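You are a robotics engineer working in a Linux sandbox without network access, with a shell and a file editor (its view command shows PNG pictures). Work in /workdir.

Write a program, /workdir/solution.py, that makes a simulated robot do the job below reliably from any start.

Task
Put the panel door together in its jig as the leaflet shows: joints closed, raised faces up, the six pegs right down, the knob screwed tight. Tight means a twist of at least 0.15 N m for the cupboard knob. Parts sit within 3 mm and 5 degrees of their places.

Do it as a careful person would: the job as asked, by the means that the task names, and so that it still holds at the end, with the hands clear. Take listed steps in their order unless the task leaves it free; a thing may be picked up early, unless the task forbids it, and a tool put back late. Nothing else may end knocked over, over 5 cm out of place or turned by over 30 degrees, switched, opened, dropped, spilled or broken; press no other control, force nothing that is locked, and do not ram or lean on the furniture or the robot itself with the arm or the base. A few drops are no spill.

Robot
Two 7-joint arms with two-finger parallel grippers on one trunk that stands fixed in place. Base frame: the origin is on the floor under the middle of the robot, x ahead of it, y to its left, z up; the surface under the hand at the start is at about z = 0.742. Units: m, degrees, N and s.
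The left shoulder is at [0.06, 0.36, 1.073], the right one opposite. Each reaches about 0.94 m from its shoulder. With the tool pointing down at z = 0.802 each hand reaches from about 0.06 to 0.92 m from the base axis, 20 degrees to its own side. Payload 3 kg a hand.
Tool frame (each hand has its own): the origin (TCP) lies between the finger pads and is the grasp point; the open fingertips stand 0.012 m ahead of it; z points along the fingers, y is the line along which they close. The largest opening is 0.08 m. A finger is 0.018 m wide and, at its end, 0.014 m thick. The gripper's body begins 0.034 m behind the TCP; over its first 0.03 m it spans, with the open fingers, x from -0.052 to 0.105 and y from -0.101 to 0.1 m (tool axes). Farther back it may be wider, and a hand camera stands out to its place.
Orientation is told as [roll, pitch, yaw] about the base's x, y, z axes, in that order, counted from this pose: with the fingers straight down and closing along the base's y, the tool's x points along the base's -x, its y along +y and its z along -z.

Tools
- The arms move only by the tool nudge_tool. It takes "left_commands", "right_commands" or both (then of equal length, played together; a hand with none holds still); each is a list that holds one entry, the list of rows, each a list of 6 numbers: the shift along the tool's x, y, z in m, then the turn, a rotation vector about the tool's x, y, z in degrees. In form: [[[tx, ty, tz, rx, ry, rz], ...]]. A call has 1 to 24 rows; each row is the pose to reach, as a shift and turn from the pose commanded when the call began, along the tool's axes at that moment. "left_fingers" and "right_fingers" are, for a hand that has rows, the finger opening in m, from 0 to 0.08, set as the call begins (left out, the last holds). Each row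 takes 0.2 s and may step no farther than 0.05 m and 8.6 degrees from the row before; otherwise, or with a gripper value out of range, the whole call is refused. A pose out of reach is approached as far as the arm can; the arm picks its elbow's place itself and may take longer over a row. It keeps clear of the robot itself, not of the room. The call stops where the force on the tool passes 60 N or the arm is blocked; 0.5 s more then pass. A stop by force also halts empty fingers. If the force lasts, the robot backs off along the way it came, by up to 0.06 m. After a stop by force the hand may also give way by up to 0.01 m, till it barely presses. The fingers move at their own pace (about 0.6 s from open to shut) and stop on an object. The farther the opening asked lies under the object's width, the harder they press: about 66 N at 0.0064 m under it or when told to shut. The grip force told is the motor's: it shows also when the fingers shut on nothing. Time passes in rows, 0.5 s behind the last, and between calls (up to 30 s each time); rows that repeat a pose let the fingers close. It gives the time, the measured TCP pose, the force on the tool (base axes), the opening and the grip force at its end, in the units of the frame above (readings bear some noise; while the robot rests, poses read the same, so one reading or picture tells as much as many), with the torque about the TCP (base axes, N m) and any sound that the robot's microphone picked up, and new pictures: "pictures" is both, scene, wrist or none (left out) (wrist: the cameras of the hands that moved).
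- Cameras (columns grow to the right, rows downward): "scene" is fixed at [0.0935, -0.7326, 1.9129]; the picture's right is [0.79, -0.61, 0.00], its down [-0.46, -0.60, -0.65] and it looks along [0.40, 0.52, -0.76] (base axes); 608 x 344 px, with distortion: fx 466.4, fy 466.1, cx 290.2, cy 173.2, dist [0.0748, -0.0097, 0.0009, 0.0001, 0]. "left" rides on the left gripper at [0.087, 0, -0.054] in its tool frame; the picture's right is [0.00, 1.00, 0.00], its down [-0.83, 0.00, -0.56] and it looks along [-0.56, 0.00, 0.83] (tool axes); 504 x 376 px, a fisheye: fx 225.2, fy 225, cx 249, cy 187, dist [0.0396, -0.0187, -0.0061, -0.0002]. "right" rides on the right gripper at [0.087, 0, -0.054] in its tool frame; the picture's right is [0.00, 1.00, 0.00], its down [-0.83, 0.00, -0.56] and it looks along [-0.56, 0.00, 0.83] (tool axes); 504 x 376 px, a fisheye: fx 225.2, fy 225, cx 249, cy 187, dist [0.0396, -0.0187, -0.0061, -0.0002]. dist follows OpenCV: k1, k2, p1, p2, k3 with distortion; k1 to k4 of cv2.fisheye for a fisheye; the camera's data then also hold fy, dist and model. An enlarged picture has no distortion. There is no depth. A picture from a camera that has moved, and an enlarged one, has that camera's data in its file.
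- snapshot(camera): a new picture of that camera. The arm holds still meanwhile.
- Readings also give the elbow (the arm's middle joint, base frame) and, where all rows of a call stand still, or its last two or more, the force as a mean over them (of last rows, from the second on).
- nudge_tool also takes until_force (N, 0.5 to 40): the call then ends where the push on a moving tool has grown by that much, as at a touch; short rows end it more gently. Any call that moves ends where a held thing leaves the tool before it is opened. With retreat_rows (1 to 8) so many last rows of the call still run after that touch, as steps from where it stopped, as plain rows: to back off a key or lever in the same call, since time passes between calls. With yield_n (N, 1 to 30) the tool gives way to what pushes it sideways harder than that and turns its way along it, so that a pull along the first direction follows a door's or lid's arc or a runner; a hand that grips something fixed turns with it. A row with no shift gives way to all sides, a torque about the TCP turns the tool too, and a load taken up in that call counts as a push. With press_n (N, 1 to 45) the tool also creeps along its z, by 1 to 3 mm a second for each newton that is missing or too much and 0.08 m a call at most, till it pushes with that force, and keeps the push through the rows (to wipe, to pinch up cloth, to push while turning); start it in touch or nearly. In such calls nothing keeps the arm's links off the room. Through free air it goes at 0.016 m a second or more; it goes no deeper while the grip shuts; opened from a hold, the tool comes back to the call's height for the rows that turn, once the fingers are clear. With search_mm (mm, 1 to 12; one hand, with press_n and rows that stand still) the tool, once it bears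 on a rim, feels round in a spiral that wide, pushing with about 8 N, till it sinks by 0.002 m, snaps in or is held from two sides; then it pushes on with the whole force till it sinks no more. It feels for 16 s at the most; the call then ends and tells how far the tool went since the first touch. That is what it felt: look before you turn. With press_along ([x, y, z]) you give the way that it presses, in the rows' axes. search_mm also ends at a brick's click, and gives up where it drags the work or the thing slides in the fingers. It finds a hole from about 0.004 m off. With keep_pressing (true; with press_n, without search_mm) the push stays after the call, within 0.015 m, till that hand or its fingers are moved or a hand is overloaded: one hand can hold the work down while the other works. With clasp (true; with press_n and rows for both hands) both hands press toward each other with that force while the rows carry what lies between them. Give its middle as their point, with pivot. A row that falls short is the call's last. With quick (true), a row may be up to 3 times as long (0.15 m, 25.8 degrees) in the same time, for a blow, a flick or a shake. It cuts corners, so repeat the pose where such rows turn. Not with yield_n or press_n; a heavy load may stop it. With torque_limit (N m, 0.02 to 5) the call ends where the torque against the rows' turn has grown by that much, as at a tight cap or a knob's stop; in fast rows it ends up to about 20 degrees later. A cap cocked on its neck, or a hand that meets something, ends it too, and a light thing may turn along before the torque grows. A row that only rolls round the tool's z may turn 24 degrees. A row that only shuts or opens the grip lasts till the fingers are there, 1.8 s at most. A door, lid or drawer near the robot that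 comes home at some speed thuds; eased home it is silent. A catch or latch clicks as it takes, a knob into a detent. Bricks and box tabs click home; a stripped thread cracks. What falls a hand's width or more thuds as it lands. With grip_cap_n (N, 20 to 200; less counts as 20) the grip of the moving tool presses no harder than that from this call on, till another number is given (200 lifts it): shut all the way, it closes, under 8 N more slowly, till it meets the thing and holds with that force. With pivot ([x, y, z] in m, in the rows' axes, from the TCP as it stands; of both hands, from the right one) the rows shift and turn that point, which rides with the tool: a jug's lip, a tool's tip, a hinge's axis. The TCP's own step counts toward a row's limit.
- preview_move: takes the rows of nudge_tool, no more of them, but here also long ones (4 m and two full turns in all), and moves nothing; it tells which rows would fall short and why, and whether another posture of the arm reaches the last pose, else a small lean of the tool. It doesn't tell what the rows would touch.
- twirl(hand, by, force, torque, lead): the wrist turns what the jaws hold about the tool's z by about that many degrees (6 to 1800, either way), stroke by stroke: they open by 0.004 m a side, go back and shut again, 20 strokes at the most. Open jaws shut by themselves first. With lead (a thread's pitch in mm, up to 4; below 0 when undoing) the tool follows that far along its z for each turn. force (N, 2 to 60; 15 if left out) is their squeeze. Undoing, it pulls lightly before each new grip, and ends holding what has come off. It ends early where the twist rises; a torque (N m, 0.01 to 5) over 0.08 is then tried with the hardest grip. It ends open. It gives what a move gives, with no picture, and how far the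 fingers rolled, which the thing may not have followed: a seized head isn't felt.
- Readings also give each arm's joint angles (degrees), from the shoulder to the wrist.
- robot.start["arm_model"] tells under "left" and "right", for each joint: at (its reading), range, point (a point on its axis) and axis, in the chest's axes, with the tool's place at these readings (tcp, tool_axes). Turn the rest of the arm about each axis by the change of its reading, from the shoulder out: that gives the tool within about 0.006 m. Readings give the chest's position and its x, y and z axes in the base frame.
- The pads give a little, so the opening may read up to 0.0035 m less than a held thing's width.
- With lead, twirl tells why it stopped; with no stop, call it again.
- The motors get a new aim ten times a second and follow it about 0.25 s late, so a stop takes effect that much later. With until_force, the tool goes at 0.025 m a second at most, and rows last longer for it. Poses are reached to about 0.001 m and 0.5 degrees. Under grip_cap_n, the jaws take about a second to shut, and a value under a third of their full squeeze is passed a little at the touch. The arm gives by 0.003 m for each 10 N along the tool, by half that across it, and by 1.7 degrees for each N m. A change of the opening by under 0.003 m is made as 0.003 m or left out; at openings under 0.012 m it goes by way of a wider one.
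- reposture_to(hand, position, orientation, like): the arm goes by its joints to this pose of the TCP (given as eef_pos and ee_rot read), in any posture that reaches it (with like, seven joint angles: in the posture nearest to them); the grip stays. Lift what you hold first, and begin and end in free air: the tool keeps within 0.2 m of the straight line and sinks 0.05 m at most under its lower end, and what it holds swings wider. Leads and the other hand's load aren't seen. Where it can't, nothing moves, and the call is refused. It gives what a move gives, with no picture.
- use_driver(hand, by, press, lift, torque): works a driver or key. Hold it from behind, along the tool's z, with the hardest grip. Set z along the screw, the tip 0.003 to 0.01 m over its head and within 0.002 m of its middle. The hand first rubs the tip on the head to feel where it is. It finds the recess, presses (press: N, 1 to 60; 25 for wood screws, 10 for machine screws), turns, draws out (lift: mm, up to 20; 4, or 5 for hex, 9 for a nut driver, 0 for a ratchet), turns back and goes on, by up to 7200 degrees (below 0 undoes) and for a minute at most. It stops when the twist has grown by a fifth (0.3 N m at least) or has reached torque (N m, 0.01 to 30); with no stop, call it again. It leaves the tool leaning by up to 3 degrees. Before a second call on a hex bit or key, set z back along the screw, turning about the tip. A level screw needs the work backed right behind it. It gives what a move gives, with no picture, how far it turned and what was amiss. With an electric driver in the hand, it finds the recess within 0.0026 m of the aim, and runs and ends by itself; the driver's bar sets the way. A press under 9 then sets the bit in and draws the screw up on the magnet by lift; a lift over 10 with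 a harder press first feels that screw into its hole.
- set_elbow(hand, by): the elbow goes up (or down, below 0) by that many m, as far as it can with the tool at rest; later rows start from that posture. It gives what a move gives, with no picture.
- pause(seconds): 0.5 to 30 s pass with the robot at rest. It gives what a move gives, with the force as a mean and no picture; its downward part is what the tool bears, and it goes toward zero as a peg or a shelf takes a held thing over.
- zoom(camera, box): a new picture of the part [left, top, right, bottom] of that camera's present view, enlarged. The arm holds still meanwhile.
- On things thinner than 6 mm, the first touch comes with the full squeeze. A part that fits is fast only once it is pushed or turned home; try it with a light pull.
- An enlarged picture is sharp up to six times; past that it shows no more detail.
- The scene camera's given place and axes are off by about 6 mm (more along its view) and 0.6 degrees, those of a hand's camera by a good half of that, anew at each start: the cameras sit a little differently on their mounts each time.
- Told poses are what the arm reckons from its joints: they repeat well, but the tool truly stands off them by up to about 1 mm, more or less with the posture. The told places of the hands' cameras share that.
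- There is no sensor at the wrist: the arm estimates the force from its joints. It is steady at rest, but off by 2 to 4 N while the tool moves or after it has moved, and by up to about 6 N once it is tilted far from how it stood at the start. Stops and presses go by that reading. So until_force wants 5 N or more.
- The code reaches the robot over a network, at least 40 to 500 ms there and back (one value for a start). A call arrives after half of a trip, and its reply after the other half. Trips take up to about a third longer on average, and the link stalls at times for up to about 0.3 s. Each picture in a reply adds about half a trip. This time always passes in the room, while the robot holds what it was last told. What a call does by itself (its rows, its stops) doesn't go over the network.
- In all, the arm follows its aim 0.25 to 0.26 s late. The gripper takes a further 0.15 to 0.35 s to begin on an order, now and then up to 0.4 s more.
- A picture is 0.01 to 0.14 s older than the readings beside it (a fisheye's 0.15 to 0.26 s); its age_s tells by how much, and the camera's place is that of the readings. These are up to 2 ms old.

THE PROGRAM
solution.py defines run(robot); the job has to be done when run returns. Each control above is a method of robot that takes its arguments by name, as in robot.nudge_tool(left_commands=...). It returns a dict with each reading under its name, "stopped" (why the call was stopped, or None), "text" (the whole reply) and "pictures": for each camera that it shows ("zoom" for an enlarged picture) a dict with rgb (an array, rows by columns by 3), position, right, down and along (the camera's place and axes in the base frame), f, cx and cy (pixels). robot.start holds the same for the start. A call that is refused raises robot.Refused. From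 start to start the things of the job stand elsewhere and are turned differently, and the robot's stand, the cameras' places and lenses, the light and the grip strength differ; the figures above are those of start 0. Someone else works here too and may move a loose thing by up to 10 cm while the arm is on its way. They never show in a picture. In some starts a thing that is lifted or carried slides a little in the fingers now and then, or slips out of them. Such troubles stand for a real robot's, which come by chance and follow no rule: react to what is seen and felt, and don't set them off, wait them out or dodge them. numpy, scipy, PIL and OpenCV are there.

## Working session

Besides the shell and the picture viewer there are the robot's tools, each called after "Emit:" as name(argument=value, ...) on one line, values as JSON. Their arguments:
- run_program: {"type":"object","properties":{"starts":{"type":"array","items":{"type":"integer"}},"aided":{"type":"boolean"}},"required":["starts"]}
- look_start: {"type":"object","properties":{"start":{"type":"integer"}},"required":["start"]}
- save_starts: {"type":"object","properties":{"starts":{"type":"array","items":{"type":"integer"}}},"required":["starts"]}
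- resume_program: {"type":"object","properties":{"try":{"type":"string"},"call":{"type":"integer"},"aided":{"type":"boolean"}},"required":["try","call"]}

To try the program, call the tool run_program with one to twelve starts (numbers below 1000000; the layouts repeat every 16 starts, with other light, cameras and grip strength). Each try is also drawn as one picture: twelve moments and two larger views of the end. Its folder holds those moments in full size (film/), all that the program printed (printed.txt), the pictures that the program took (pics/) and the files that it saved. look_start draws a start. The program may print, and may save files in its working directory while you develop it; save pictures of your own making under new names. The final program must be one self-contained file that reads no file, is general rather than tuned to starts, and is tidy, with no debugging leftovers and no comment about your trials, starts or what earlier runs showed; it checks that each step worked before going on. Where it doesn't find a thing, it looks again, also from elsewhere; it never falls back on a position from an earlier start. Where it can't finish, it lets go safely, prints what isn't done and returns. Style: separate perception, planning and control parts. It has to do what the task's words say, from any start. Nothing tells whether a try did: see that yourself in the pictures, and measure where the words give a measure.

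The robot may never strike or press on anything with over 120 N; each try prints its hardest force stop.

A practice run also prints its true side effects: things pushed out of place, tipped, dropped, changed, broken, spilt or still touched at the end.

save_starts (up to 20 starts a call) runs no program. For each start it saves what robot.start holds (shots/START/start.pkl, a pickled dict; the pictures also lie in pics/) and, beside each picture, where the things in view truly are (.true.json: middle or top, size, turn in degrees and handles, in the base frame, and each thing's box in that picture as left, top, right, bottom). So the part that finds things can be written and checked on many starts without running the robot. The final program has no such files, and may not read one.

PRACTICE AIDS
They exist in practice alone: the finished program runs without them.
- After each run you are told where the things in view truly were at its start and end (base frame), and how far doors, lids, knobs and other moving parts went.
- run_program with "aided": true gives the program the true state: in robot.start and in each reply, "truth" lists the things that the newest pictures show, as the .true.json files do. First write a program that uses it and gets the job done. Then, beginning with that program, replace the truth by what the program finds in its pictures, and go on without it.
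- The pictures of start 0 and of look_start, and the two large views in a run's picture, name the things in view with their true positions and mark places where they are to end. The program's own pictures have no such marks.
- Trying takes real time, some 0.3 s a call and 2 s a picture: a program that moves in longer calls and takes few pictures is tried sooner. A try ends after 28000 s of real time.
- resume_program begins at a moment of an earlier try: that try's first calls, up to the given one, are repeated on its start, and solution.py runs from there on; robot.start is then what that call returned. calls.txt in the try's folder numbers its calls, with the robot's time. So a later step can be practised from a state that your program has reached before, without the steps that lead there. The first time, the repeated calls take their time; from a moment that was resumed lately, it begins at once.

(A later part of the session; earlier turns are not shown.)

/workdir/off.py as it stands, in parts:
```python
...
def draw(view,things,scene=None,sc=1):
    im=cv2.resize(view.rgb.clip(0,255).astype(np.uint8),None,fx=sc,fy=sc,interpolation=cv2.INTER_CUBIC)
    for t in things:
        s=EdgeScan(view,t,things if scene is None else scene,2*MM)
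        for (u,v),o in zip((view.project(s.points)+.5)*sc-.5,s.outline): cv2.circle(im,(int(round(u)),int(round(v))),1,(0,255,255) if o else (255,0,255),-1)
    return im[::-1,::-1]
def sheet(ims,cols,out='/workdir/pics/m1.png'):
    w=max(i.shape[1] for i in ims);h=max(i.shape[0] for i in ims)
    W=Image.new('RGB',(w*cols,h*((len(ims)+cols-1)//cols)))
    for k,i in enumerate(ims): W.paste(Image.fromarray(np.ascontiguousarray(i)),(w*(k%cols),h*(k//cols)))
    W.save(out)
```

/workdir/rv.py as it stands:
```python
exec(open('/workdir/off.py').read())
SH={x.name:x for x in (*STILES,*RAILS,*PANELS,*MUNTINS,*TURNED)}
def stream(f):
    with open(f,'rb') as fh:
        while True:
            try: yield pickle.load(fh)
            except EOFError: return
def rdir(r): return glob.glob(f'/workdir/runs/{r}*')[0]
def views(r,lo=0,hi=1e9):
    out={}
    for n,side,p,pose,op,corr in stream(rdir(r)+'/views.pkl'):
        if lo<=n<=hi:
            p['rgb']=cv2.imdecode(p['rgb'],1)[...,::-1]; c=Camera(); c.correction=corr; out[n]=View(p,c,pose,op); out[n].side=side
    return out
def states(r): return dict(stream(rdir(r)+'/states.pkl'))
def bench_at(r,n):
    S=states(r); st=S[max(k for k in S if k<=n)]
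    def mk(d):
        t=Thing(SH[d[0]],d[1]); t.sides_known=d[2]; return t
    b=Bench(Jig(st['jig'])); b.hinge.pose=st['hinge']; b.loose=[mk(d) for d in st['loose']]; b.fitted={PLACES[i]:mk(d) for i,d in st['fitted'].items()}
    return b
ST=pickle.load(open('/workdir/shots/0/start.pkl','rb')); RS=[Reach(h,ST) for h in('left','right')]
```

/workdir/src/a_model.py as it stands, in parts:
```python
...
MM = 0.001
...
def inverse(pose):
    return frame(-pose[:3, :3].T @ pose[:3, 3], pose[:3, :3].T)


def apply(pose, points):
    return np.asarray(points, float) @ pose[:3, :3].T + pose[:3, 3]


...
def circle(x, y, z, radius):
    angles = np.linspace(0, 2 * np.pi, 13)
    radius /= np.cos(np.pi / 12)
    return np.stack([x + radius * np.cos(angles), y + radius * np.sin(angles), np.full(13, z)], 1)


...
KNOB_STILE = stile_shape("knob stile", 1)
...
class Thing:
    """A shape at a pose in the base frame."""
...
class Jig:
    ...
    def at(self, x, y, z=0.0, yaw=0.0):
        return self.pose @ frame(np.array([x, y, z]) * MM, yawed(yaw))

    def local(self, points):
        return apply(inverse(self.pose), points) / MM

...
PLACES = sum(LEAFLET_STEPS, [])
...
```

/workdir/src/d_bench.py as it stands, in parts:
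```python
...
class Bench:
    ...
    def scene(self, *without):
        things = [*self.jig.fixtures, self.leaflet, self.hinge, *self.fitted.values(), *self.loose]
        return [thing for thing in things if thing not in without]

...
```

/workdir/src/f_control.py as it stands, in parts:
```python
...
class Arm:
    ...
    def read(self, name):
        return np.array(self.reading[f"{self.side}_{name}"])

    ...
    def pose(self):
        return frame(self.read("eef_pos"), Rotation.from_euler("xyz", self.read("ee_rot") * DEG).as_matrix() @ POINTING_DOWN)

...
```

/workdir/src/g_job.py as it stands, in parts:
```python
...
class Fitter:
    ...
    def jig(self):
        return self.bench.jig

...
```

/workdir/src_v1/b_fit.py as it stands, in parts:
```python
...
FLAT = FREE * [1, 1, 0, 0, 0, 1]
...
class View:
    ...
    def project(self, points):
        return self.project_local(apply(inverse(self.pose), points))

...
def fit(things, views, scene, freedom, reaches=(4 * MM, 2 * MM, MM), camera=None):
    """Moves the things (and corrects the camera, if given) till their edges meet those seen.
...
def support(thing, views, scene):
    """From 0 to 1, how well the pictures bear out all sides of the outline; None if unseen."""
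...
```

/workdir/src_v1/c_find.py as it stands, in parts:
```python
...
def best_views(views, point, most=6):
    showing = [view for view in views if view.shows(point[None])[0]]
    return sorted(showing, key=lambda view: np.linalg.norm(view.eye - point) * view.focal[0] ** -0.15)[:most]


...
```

```bash
cd /workdir && cat off.py; cat build.py; cat ed.py; grep -h "^\[.*DONE" runs/016_*/log.txt | grep -v -E "peg|knob@" | sed 's/^[^D]*DONE //' | sort | cut -c1-80 | awk '{printf "%s | ", $0; if (NR%2==0) print ""}'
```

```text
import glob,pickle,time,sys
from PIL import Image
for f in sorted(glob.glob('/workdir/src/*.py')): exec(compile(open(f).read(),f,'exec'))
np.set_printoptions(precision=2,suppress=True,linewidth=170)
NAMES={'knob stile':(KNOB_STILE,90),'end rail':(END_RAIL,90),'lock rail':(LOCK_RAIL,90),'short raised panel':(SHORT_PANEL,90),'long raised panel':(LONG_PANEL,90),'short muntin':(SHORT_MUNTIN,90),'long muntin':(LONG_MUNTIN,90),'drawbore peg':(PEG,0)}
STARTS=[0,2,3,4,6,8,9,10,12,13,14,15]
def dataset(s):
    d=pickle.load(open(f'/workdir/data/{s}.pkl','rb')); cams={'left':Camera(),'right':Camera()}; V=[]
    for p in d['pics']:
        v=View(p,cams[p['hand']],frame(p['tcp'],Rotation.from_euler('xyz',p['rot'],degrees=True).as_matrix()@POINTING_DOWN),0.08); v.tag=p['tag']; v.side=p['hand']; V.append(v)
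    T=[]
    for t in d['truth']:
        sh,dy=NAMES[t['name']]; th=Thing(sh,frame([*t['centre'][:2],t['foot_top_z'][0]],yawed(t['yaw']+dy))); th.true=t; T.append(th)
    return d,cams,V,T
def draw(view,things,scene=None,sc=1):
    im=cv2.resize(view.rgb.clip(0,255).astype(np.uint8),None,fx=sc,fy=sc,interpolation=cv2.INTER_CUBIC)
    for t in things:
        s=EdgeScan(view,t,things if scene is None else scene,2*MM)
        for (u,v),o in zip((view.project(s.points)+.5)*sc-.5,s.outline): cv2.circle(im,(int(round(u)),int(round(v))),1,(0,255,255) if o else (255,0,255),-1)
    return im[::-1,::-1]
def sheet(ims,cols,out='/workdir/pics/m1.png'):
    w=max(i.shape[1] for i in ims);h=max(i.shape[0] for i in ims)
    W=Image.new('RGB',(w*cols,h*((len(ims)+cols-1)//cols)))
    for k,i in enumerate(ims): W.paste(Image.fromarray(np.ascontiguousarray(i)),(w*(k%cols),h*(k//cols)))
    W.save(out)
"""build.py final | build.py dev [stop=N] [maxt=S] [resume=RUN:CALL] [exp=file] [v=1]"""
import sys,glob,pickle
src=''.join(open(f).read() for f in sorted(glob.glob('/workdir/src/*.py')))
def stream(f):
    with open(f,'rb') as fh:
        while True:
            try: yield pickle.load(fh)
            except EOFError: return
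if sys.argv[1]=='dev':
    o=dict(a.split('=') for a in sys.argv[2:]); res=None; n=0
    if 'resume' in o:
        r,n=o['resume'].split(':'); n=int(n); S=dict(stream(glob.glob(f'/workdir/runs/{r}*/states.pkl')[0]))
        assert n in S,list(S); res=pickle.dumps(S[n])
    src+=f"\nSTOP_AFTER={o.get('stop',99)}\nMAX_T={o.get('maxt',4000)}\nSKIP={o.get('skip',0)}\nVERBOSE={o.get('v',0)}\nRESUME={res!r}\nRESUME_N={n}\nEXPERIMENT=None\n"+open('/workdir/dev.py').read()
    if 'exp' in o: src+=open(o['exp']).read()
compile(src,'solution.py','exec'); open('/workdir/solution.py','w').write(src)
def sub(f,a,b,cnt=1):
    f='/workdir/src/'+f if not f.startswith('/') else f
    s=open(f).read(); assert a in s,(f,a); open(f,'w').write(s.replace(a,b,cnt))
def between(f,a,b,new):
    f='/workdir/src/'+f if not f.startswith('/') else f
    s=open(f).read(); i=s.index(a); j=s.index(b,i) if b else len(s); open(f,'w').write(s[:i]+new+s[j:])
A,B,C,D,E,F,G='a_model.py b_fit.py c_find.py d_bench.py e_plan.py f_control.py g_job.py'.split(); DEV='/workdir/dev.py'
end rail@[ -57.  -129.7    0. ] yaw 180.0 tilt 0 s0.77 | end rail@[ -57.1 -129.9    0. ] yaw 179.8 tilt 0 s0.87 | 
end rail@[ -57.1 -130.     0. ] yaw -180.0 tilt 0 s0.89 | end rail@[ -57.5 -130.     0. ] yaw 179.9 tilt 0 s0.74 | 
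end rail@[ -57.8 -129.4    0. ] yaw 179.8 tilt 0 s0.78 | end rail@[ -57.8 -130.     0. ] yaw 179.9 tilt 0 s0.83 | 
end rail@[ -58.  -130.3    0. ] yaw -180.0 tilt 0 s0.79 | end rail@[ -58.1 -130.1    0. ] yaw 180.0 tilt 0 s0.80 | 
end rail@[ -58.2 -130.4    0. ] yaw 179.9 tilt 0 s0.81 | end rail@[-57.1 130.2   0. ] yaw -0.1 tilt 0 s0.87 | 
end rail@[-57.2 129.5   0. ] yaw 0.1 tilt 0 s0.76 | end rail@[-57.2 129.7   0. ] yaw -0.1 tilt 0 s0.86 | 
end rail@[-57.6 130.1   0. ] yaw 0.0 tilt 0 s0.84 | end rail@[-57.9 130.4   0. ] yaw -0.0 tilt 0 s0.78 | 
end rail@[-57.9 130.6   0. ] yaw -0.3 tilt 0 s0.76 | end rail@[-57.9 130.7   0. ] yaw -0.1 tilt 0 s0.79 | 
end rail@[-58.1 130.1   0. ] yaw 0.0 tilt 0 s0.76 | end rail@[-58.1 130.3   0. ] yaw 0.0 tilt 0 s0.75 | 
knob stile@[-133.1    0.7    0. ] yaw 0.0 tilt 0 s0.86 | knob stile@[-133.3    0.     0. ] yaw -0.0 tilt 0 s0.89 | 
knob stile@[-133.7    0.3    0. ] yaw -0.0 tilt 0 s0.89 | knob stile@[-134.   -0.    0.] yaw 0.0 tilt 0 s0.89 | 
knob stile@[-134.7    1.7    0. ] yaw 0.0 tilt 0 s0.90 | lock rail@[-57.2  20.1   0. ] yaw 179.9 tilt 0 s0.83 | 
lock rail@[-57.2  20.7   0. ] yaw -0.1 tilt 0 s0.88 | lock rail@[-57.4  19.6   0. ] yaw 0.1 tilt 0 s0.78 | 
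lock rail@[-57.6  20.2   0. ] yaw 179.9 tilt 0 s0.87 | lock rail@[-57.7  20.1   0. ] yaw -179.9 tilt 0 s0.79 | 
lock rail@[-57.8  19.7   0. ] yaw -0.0 tilt 0 s0.80 | lock rail@[-58.1  19.7   0. ] yaw 180.0 tilt 0 s0.80 | 
lock rail@[-58.3  19.3   0. ] yaw 0.0 tilt 0 s0.80 | lock rail@[-58.6  19.9   0. ] yaw -0.0 tilt 0 s0.86 | 
long muntin@[-56.4 -55.5   0. ] yaw 0.2 tilt 0 s0.67 | long muntin@[-56.7 -58.4   0. ] yaw 0.1 tilt 0 s0.84 | 
long muntin@[-56.8 -57.5   0. ] yaw 0.0 tilt 0 s0.85 | long muntin@[-56.9 -58.1   0. ] yaw 0.1 tilt 0 s0.91 | 
long muntin@[-56.9 -59.1   0. ] yaw 0.1 tilt 0 s0.73 | long muntin@[-57.  -56.4   0. ] yaw 0.1 tilt 0 s0.60 | 
long muntin@[-57.  -58.3   0. ] yaw 0.1 tilt 0 s0.64 | long muntin@[-57.1 -55.8   0. ] yaw 0.1 tilt 0 s0.83 | 
long panel@[-20.8 -56.5   0. ] yaw 0.1 tilt 0 s0.95 | long panel@[-20.8 -60.6   0. ] yaw 0.1 tilt 0 s0.88 | 
long panel@[-20.9 -56.8   0. ] yaw 0.1 tilt 0 s0.97 | long panel@[-20.9 -59.2   0. ] yaw 0.1 tilt 0 s0.91 | 
long panel@[-21.1 -56.3   0. ] yaw 0.2 tilt 0 s0.94 | long panel@[-21.2 -57.5   0. ] yaw 0.1 tilt 0 s0.97 | 
long panel@[-21.3 -56.4   0. ] yaw 0.1 tilt 0 s0.90 | long panel@[-21.3 -56.4   0. ] yaw 0.2 tilt 0 s0.97 | 
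long panel@[-92.1 -57.9   0. ] yaw 0.0 tilt 0 s0.58 | long panel@[-92.2 -56.5   0. ] yaw -0.0 tilt 0 s0.48 | 
long panel@[-92.2 -57.5   0. ] yaw 0.1 tilt 0 s0.47 | long panel@[-92.5 -57.7   0. ] yaw -0.0 tilt 0 s0.45 | 
long panel@[-92.6 -58.2   0. ] yaw -0.0 tilt 0 s0.61 | long panel@[-92.9 -55.7   0. ] yaw 0.0 tilt 0 s0.74 | 
short muntin@[-56.4  78.4   0. ] yaw 179.9 tilt 0 s0.85 | short muntin@[-56.5  77.3   0. ] yaw -179.9 tilt 0 s0.62 | 
short muntin@[-56.6  77.9   0. ] yaw -0.0 tilt 0 s0.67 | short muntin@[-56.8  76.9   0. ] yaw 0.0 tilt 0 s0.70 | 
short muntin@[-57.   76.9   0. ] yaw -179.9 tilt 0 s0.79 | short muntin@[-57.   77.5   0. ] yaw 0.0 tilt 0 s0.82 | 
short muntin@[-57.   77.6   0. ] yaw 0.1 tilt 0 s0.87 | short muntin@[-57.1  75.9   0. ] yaw -0.0 tilt 0 s0.70 | 
short panel@[-20.6  76.4   0. ] yaw 180.0 tilt 0 s0.93 | short panel@[-20.8  76.6   0. ] yaw 0.1 tilt 0 s0.95 | 
short panel@[-21.   75.6   0. ] yaw 0.3 tilt 0 s0.95 | short panel@[-21.   76.2   0. ] yaw 0.1 tilt 0 s0.96 | 
short panel@[-21.  75.   0.] yaw 0.2 tilt 0 s0.95 | short panel@[-21.1  74.8   0. ] yaw -179.8 tilt 0 s0.96 | 
short panel@[-21.1  75.3   0. ] yaw 0.3 tilt 0 s0.92 | short panel@[-21.1  76.3   0. ] yaw 0.1 tilt 0 s0.95 | 
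short panel@[-21.2  74.6   0. ] yaw 0.0 tilt 0 s0.94 | short panel@[-91.8  75.5   0. ] yaw 0.2 tilt 0 s0.60 | 
short panel@[-92.   75.2   0. ] yaw 0.0 tilt 0 s0.61 | short panel@[-92.1  75.6   0. ] yaw 0.3 tilt 0 s0.88 | 
short panel@[-92.1  75.9   0. ] yaw 0.1 tilt 0 s0.93 | short panel@[-92.2  78.9   0. ] yaw -0.1 tilt 0 s0.56 | 
short panel@[-92.3  75.9   0. ] yaw 0.1 tilt 0 s0.63 | short panel@[-92.7  75.9   0. ] yaw 0.0 tilt 0 s0.56 | 
short panel@[-92.8  76.5   0. ] yaw 0.2 tilt 0 s0.47 | 
```

```bash
cd /workdir && ls runs/016_start43 runs/016_start43/film | head -40; ls runs/016_start43/pics | tail -5; tail -5 runs/016_start43/calls.txt | cut -c1-200; cat runs/016_start43/printed.txt | cut -c1-300
```

```text
runs/016_start43:
calls.txt
film
film.png
log.txt
pics
printed.txt
solution.py
states.pkl
views.pkl

runs/016_start43/film:
00_0s.png
01_41s.png
02_81s.png
03_150s.png
04_215s.png
05_303s.png
06_428s.png
07_596s.png
08_826s.png
09_974s.png
10_1148s.png
11_1292s.png
917_zoom.png
927_left.json
927_left.png
928_zoom.json
928_zoom.png
871 1285.1 s nudge_tool
872 1285.4 s snapshot
873 1285.7 s zoom
874 1287.1 s nudge_tool
875 1291.7 s nudge_tool
Stopped because the long panel did not go home. Not fitted: 2 x long panel, 1 x short muntin, 1 x long muntin, 1 x short panel, 1 x knob stile, 6 x peg, 1 x knob
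fitted 4 calls 875 sim 1292 real 1374
```

```bash
cd /workdir && cat > t30.py <<'E'
exec(open('rv.py').read())
ims=[]
for r,n,pl in (('016_start43',306,PLACES[4]),('016_start44',494,PLACES[8]),('016_start47',517,PLACES[8])):
    V=views(r,n-1,n); b=bench_at(r,n)
    t=Thing(pl.shape,b.jig.at(pl.x+1,pl.y))
    sc=[x for x in b.scene() if not (x.shape is pl.shape and x in b.loose and abs(b.jig.local(x.middle)[1]-pl.y)<10)]
    fit([t],list(V.values()),sc,FLAT,(5*MM,3*MM,2*MM,MM)); print(b.jig.local(t.pose[:3,3]),support(t,list(V.values()),sc))
    ims.append(draw(V[n],[t],sc))
    print(ims[-1].shape)
sheet(ims,3)
E
python t30.py
```

```text
[-21.19 -55.63   0.  ] 0.9322199690527884
(504, 504, 3)
[-91.96 -55.7    0.  ] 0.7041215175583737
(504, 504, 3)
[-93.01 -58.24   0.  ] 0.5547400082996113
(504, 504, 3)
```

View /workdir/pics/m1.png

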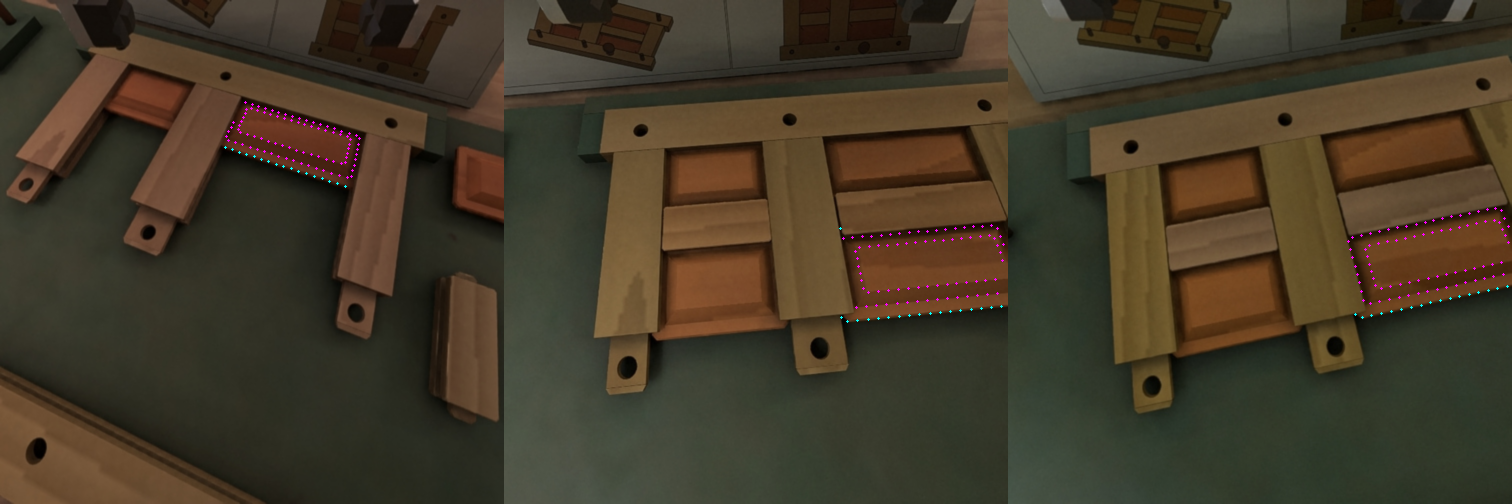

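```bash
cd /workdir && awk -F'[][ ]' '$2>=398 && $2<=435' runs/016_start38/log.txt | grep -v joints | cut -c1-190; echo;  awk -F'[][ ]' '$2>=418 && $2<=500' runs/016_start37/log.txt | grep -v joints | cut -c1-190
```

```text
[400 654s]    refit long panel@[-92.1 -57.9   0. ] yaw 0.0 tilt 0 s0.58 moved [ 1.9 -0.6  0. ] [0. 0. 0.]
[400 654s] DONE long panel@[-92.1 -57.9   0. ] yaw 0.0 tilt 0 s0.58
[400 654s] LINE_UP knob stile@[-258.2  -50.8    0. ] yaw -177.3 tilt 0 s0.95 ->(-134,0)
[400 654s]    plan ('left', [0.0, -15.0, 18.0], 'lean', -40, 'open', 50, 'goal', [-166.0, 0.1, 0.0])
[405 667s]    refit knob stile@[-258.2  -50.8    0. ] yaw -177.3 tilt 0 s0.38 moved [0. 0. 0.] [0. 0. 0.]
[405 667s] FIND AGAIN ['knob stile', 'knob']
[417 679s]    found knob stile@[-258.   -49.9    0. ] yaw -177.2 tilt 0 s0.97 
[417 679s]    found knob@[-280.8 -334.6    0. ] yaw -2.7 tilt 0 s0.72 
[417 679s] SETBACK the knob stile was not where it had been
[418 683s] FIND AGAIN []
[418 683s] LINE_UP knob stile@[-258.   -49.9    0. ] yaw -177.2 tilt 0 s0.97 ->(-134,0)
[418 683s]    plan ('left', [0.0, -15.0, 18.0], 'lean', -40, 'open', 50, 'goal', [-166.0, 0.1, 0.0])
[421 688s]    refit knob stile@[-258.   -49.9    0. ] yaw -177.2 tilt 0 s0.37 moved [0. 0. 0.] [0. 0. 0.]
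[421 688s] FIND AGAIN ['knob stile']
[433 700s]    found knob stile@[-257.9  -49.7    0. ] yaw -177.2 tilt 0 s0.96 
[433 700s] SETBACK the knob stile was not where it had been
[434 704s] FIND AGAIN []
[434 704s] LINE_UP knob stile@[-257.9  -49.7    0. ] yaw -177.2 tilt 0 s0.96 ->(-134,0)
[434 704s]    plan ('left', [0.0, -15.0, 18.0], 'lean', -40, 'open', 50, 'goal', [-166.0, 0.1, 0.0])

[420 653s]    refit long panel@[-92.5 -57.7   0. ] yaw -0.0 tilt 0 s0.45 moved [ 1.5 -0.5  0. ] [ 0.   0.  -0.3]
[420 653s] DONE long panel@[-92.5 -57.7   0. ] yaw -0.0 tilt 0 s0.45
[420 653s] LINE_UP knob stile@[-255.2   -0.1    0. ] yaw -0.1 tilt 0 s0.95 ->(-134,0)
[420 653s]    plan ('right', [0.0, -15.0, 15.0], 'lean', 0, 'open', 50, 'goal', [-166.0, 0.5, 0.0])
[423 658s]    refit knob stile@[-255.5    0.4    0. ] yaw -0.1 tilt 0 s0.95 moved [-0.3  0.4  0. ] [ 0.  0. -0.]
[425 662s]    feel False left [0.  0.3 0. ] F [-2.4  0.  -0.2]
[430 666s]    in hand knob stile SLID [ 1.9 -0.5 -3.3] [ 0.   6.4 -2.2] 0.49 width 36.0
[432 670s]    feel True left [-0.4  0.2 -5.2] F [-0.7 -0.7  0.1]
[437 676s]    refit knob stile@[-166.5    1.7    0. ] yaw -2.1 tilt 0 s0.95 moved [-0.5  1.2  0. ] [ 0.   0.  -2.1]
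[437 676s] LINE_UP knob stile@[-166.5    1.7    0. ] yaw -2.1 tilt 0 s0.95 ->(-134,0)
[437 676s]    plan ('right', [0.0, -15.0, 15.0], 'lean', 0, 'open', 50, 'goal', [-166.0, 0.4, 0.0])
[440 681s]    refit knob stile@[-166.2    1.6    0. ] yaw -2.1 tilt 0 s0.96 moved [ 0.2 -0.1  0. ] [ 0.   0.  -0.1]
[442 685s]    feel False left [-0.1 -0.1 -0.1] F [0.1 3.  2.5]
[447 689s]    in hand knob stile SLID [ 3.2 -0.6 -3.4] [ 0.1  6.2 -2.3] 0.49 width 36.0
[449 692s]     nudge_tool right  {'until_force': 9.0} F [ 0.2 -0.1  0.6] stops so far: 1, the hardest at 60 N | stopped in row 1 (right hand): the force on the tool passed its limit at 60 N 
[449 692s]    feel True left [ 0.4  0.5 -5.4] F [ 0.2 -0.1  0.6]
[454 699s]    refit knob stile@[-167.4    2.     0. ] yaw -2.1 tilt 0 s0.95 moved [-1.4  1.6  0. ] [ 0.   0.  -2.1]
[454 699s] LINE_UP knob stile@[-167.4    2.     0. ] yaw -2.1 tilt 0 s0.95 ->(-134,0)
[454 699s]    plan ('right', [0.0, -15.0, 15.0], 'lean', 0, 'open', 50, 'goal', [-166.0, 0.4, 0.0])
[457 703s]    refit knob stile@[-167.1    2.3    0. ] yaw -2.1 tilt 0 s0.96 moved [0.3 0.3 0. ] [ 0.  0. -0.]
[459 707s]    feel False left [-0.  -0.9  0.4] F [ 0.4  0.4 -0.9]
[464 711s]    in hand knob stile SLID [ 3.4 -0.4 -3.2] [-0.   6.3 -2.2] 0.46 width 36.0
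[466 714s]    feel True left [ -0.7  -0.1 -11.1] F [-0.8  1.3  1. ]
[466 714s] SETBACK the knob stile met something as it was set down
[467 716s] PUT_BACK
[469 719s]    feel False left [ 0.1 -0.4 -1.2] F [1.8 1.  1.6]
[484 737s]    refit knob stile@[-166.8   -0.4    4.7] yaw -0.1 tilt 5 s0.21 moved [0. 0. 0.] [0. 0. 0.]
[484 737s] FIND AGAIN ['knob stile']
[496 746s]    found knob stile@[-167.1    1.4    0. ] yaw -2.5 tilt 0 s0.94 
[496 746s] LINE_UP knob stile@[-167.1    1.4    0. ] yaw -2.5 tilt 0 s0.94 ->(-134,0)
[496 746s]    plan ('left', [0.0, -15.0, 15.0], 'lean', 0, 'open', 50, 'goal', [-166.0, 0.4, 0.0])
[499 753s]    refit knob stile@[-167.4    1.     0. ] yaw -2.5 tilt 0 s0.96 moved [-0.3 -0.4  0. ] [0. 0. 0.]
```

```bash
cd /workdir && cat > t30.py <<'E'
exec(open('rv.py').read())
ims=[]
V=views('016_start38',420,421); b=bench_at('016_start38',421)
t=[x for x in b.loose if x.shape is KNOB_STILE][0]
for v in V.values(): ims.append(draw(v,[t],b.scene()))
V=views('016_start37',429,430); b=bench_at('016_start37',430)
t=[x for x in b.loose if x.shape is KNOB_STILE][0]
t.pose=b.jig.at(-166,0.5,27)
for v in V.values(): ims.append(draw(v,[t],b.scene()))
print(support(t,list(V.values()),b.scene()))
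sheet(ims,2)
E
python t30.py
```

```text
0.34009433692382735
```

View /workdir/pics/m1.png

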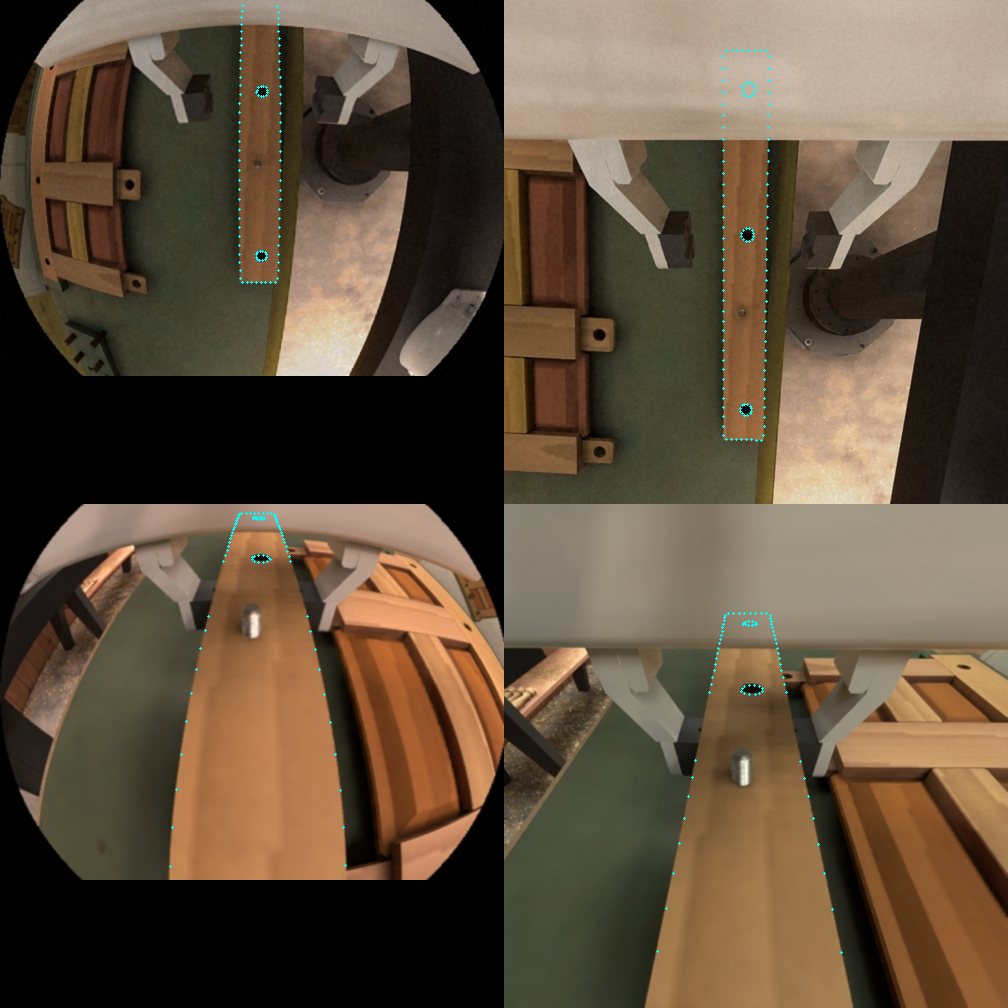

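```bash
cd /workdir && cat > t30.py <<'E'
exec(open('rv.py').read())
for r,n,row in(('016_start38',421,503-140),('016_start37',430,503-(648-504))):
    v=views(r,n,n)[n]
    d=v.pose[:3,:3]@np.r_[(np.array([250,row])-v.centre)/v.focal,1]
    T=inverse(v.hand.pose); e=apply(T,v.eye)/MM; d=T[:3,:3]@d
    print(e, e+d*(24-e[0])/d[0])
E
python t30.py; awk -F'[][ ]' '$2>=535 && $2<=700' runs/016_start37/log.txt | grep -v joints | cut -c1-330;  echo; awk -F'[][ ]' '$2>=745 && $2<=830' runs/016_start45/log.txt | grep -v joints | cut -c1-330
```

```text
[ 89.73   3.77 -53.48] [ 24.     0.16 -36.95]
[ 86.13   1.24 -54.41] [ 24.    -1.17 -37.3 ]
[535 802s]     nudge_tool left  {'press_n': 10, 'search_mm': 4} F [-1.3 -0.4  3.2] the left tool went since the first touch: [-0.0006, 0.0003, -0.0056] | stops so far: 1, the hardest at 60 N | stopped in row 2 (left hand): it sank and bears again, or is held from two sides; the commanded pose is now the measured one
[535 802s]    went [-0.8  0.3 -5.6] [-0.1 -0.2  0. ]
[537 804s] PRESS_PEG peg@[  16.4 -130.2    8. ] yaw -0.1 tilt 0 s0.93 ->(16,-130)
[540 810s]    feel True left [-0.6  0.6 -7.5] F [ 0.  -0.2  2.1]
[541 810s] DONE peg@[  16.4 -130.2    0.5] yaw -0.1 tilt 0 s0.93
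[541 810s] START_PEG peg@[ 10.9 260.8   2. ] yaw 0.6 tilt 0 s0.75 ->(16,20)
[541 810s]    plan ('left', [0.0, 0.0, 36.0], 'lean', 0, 'open', 24, 'goal', [16.5, 19.8, 8.0])
[544 815s]    refit peg@[ -2.6 406.9   0. ] yaw 0.6 tilt 0 s0.92 moved [-0.7  1.3  0. ] [ 0.  0. -0.]
[544 815s]    refit peg@[ 10.  261.1   2. ] yaw 0.6 tilt 0 s0.92 moved [-0.9  0.3  0. ] [0. 0. 0.]
[546 818s]    feel False left [ 0.2 -0.4  0.7] F [-0.4 -0.2  3.2]
[549 823s]     nudge_tool left  {} F [-1.   0.8 -0.3] stops so far: 1, the hardest at 60 N | stopped in row 11 (left hand): the held thing left the tool; the commanded pose is now the measured one
[549 823s] SETBACK the peg slipped out of the fingers
[550 824s] FIND AGAIN ['peg']
[637 924s] START_PEG peg@[ 11.  302.7   2. ] yaw 0.6 tilt 0 s0.74 ->(16,20)
[637 924s]    plan ('left', [0.0, 0.0, 36.0], 'lean', 0, 'open', 24, 'goal', [16.5, 19.8, 8.0])
[640 934s]    refit peg@[-66.1 372.    0. ] yaw 0.6 tilt 0 s0.91 moved [-1.3  0.1  0. ] [ 0.  0. -0.]
[640 934s]    refit peg@[  9.9 302.8   2. ] yaw 0.6 tilt 0 s0.92 moved [-1.1  0.1  0. ] [ 0.  0. -0.]
[642 937s]    feel False left [0.  0.4 0.1] F [-0.6 -0.1  1.5]
[647 943s]    in hand peg SLID [-2.2  0.6  0.3] [-0.2 -0.9 -0. ] 0.98 width 9.2
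[649 946s]    feel False left [-1.  -0.  -0.1] F [ 0.  -0.7  2.3]
[651 948s] PRESS_PEG peg@[15.9 20.   8. ] yaw 0.0 tilt 0 s0.92 ->(16,20)
[654 953s]    feel True left [ 0.1  0.3 -7.5] F [ 0.2 -0.9  1.8]
[655 954s] DONE peg@[15.9 20.   0.5] yaw 0.0 tilt 0 s0.92
[655 954s] START_PEG peg@[-31.  302.6   2. ] yaw 0.6 tilt 0 s0.77 ->(16,130)
[655 954s]    plan ('left', [0.0, 0.0, 36.0], 'lean', 0, 'open', 24, 'goal', [15.8, 130.0, 8.0])
[658 957s]    refit peg@[-32.2 303.    2. ] yaw 0.6 tilt 0 s0.93 moved [-1.2  0.4  0. ] [ 0.  0. -0.]
[660 961s]    feel False left [0.1 0.2 0.9] F [-1.  -1.3  2.1]
[665 965s]    in hand peg  [-1.8  0.3 -0.5] [-0.1 -0.3  0. ] 0.98 width 9.2
[667 968s]    feel False left [ 0.2 -0.3  0.8] F [-0.3 -0.2  1.7]
[669 970s] PRESS_PEG peg@[ 15.8 129.6   8. ] yaw 0.0 tilt 0 s0.93 ->(16,130)
[672 976s]    feel True left [-0.5  0.4 -7.5] F [-0.4  0.2  0.9]
[673 976s] DONE peg@[ 15.8 129.6   0.5] yaw 0.0 tilt 0 s0.93
[673 976s] START_PEG peg@[-66.1 372.    0. ] yaw 0.6 tilt 0 s0.91 ->(-132,-130)
[673 976s]    plan ('left', [0.0, 0.0, 36.0], 'lean', 0, 'open', 24, 'goal', [-131.9, -130.0, 8.0])
[676 980s]    refit peg@[-66.1 372.    0. ] yaw 0.6 tilt 0 s0.91 moved [ 0.1 -0.   0. ] [ 0.  0. -0.]
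[678 983s]    feel False left [-0.2 -0.  -0.2] F [0.5 0.  2. ]
[681 990s]     nudge_tool left  {} F [-0.1  0.7 -0.7] stops so far: 1, the hardest at 60 N | stopped in row 17 (left hand): the held thing left the tool; the commanded pose is now the measured one
[681 990s] SETBACK the peg slipped out of the fingers
[682 990s] FIND AGAIN ['peg', 'peg']
[695 1007s]    refit knob@[-235.3 -220.2    0. ] yaw 0.0 tilt 0 s0.84 moved [-1.3 -0.2  0. ] [0. 0. 0.]

[747 1118s]    refit peg@[ 11.1 390.3   0. ] yaw 2.9 tilt 0 s0.92 moved [-0.5 -1.1  0. ] [ 0.  0. -0.]
[749 1121s]    feel False left [-0.3 -0.3 -1.3] F [-1.3  0.1  0.7]
[754 1127s]    in hand peg SLID [ 6.9  0.4 -5. ] [-0.1 13.3  0. ] 0.98 width 8.8
[756 1129s]    feel True left [ -0.1  -0.2 -17.4] F [ 0.1  0.6 -0.9]
[757 1146s]     nudge_tool left  {'press_n': 10, 'search_mm': 4} F [-4.2  3.8  7.6] the left tool went since the first touch: [0.0042, 0.0054, 0.0002]
[757 1146s]    went [4.4 5.3 0.1] [ 0.3 -0.  -0.8]
[757 1146s] SETBACK a peg did not find its hole
[758 1147s] PUT_BACK
[760 1152s]    feel True left [-0.7  1.1 -1.5] F [ 0.3 -1.1  2.2]
[774 1163s]    refit peg@[  5.2 387.5   6.5] yaw 2.2 tilt 13 s0.44 moved [0. 0. 0.] [0. 0. 0.]
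[774 1163s] FIND AGAIN []
[774 1163s] START_PEG peg@[  5.2 387.5   6.5] yaw 2.2 tilt 13 s0.44 ->(-132,130)
[774 1163s]    plan ('left', [0.0, 0.0, 36.0], 'lean', 0, 'open', 24, 'goal', [-133.7, 130.2, 8.0])
[777 1167s]    refit peg@[  9.1 393.    6.5] yaw -93.6 tilt 13 s0.46 moved [3.9 5.5 0. ] [ -0.    0.  -95.8]
[779 1173s]    feel False left [ 0.2  0.2 -0.2] F [-0.3 -0.9  0.9]
[784 1179s]    in hand peg SLID [10.5 -1.5 -6.9] [ 0.4  9.  -0.2] 0.45 width 8.9
[784 1179s]    refit knob stile@[-136.7    5.7    0. ] yaw -0.3 tilt 0 s0.93 moved [-1.1  5.5  0. ] [ 0.   0.  -0.3]
[786 1182s]    feel True left [ -0.4  -1.  -22.9] F [-1.1  0.8  0.6]
[787 1199s]     nudge_tool left  {'press_n': 10, 'search_mm': 4} F [ 3.4 -2.7  8.1] the left tool went since the first touch: [-0.0007, -0.0006, -0.0001]
[787 1199s]    went [ 0.  -1.1  0.1] [-0.2 -0.6  0.8]
[787 1199s] SETBACK a peg did not find its hole
[788 1200s] PUT_BACK
[790 1206s]    feel False left [-1.2  1.2  0.7] F [-1.7 -1.1  4.8]
[805 1222s]    refit peg@[ 20.5 393.9  12.9] yaw -94.4 tilt 16 s0.12 moved [0. 0. 0.] [0. 0. 0.]
[805 1222s] FIND AGAIN ['peg']
[817 1230s]    found peg@[ 14.9 403.4   4.8] yaw -82.5 tilt 90 s0.65 
[817 1230s] START_PEG peg@[ 14.9 403.4   4.8] yaw -82.5 tilt 90 s0.65 ->(-132,130)
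[817 1230s] MAKE_ROOM peg@[ 14.9 403.4   4.8] yaw -82.5 tilt 90 s0.65
[817 1230s] SETBACK the peg cannot be got at
[818 1235s] FIND AGAIN ['peg']
[830 1244s]    found peg@[ 14.7 403.3   4.8] yaw -81.1 tilt 90 s0.76 
[830 1244s] START_PEG peg@[ 14.7 403.3   4.8] yaw -81.1 tilt 90 s0.76 ->(-132,130)
[830 1244s] MAKE_ROOM peg@[ 14.7 403.3   4.8] yaw -81.1 tilt 90 s0.76
[830 1244s] SETBACK the peg cannot be got at
```

```bash
cd /workdir && cat > t30.py <<'E'
exec(open('rv.py').read())
V=views('016_start37',682,790); b=bench_at('016_start37',682)
P=[np.array([0.599,-0.094,0.775]),np.array([0.736,0.085,0.775])]
print(b.jig.local(np.array(P)))
ims=[]
for p in P:
    vs=best_views([v for v in V.values() if not v.fisheye],p,3)
    for v in vs:
        im=v.rgb.clip(0,255).astype(np.uint8).copy(); u=v.project(p).astype(int); cv2.circle(im,tuple(map(int,u)),50,(0,255,255),1); ims.append(im[::-1,::-1])
sheet(ims,3)
E
python t30.py
```

```text
[[-117.96 -130.29   26.26]
 [  16.78   50.41   26.26]]
```

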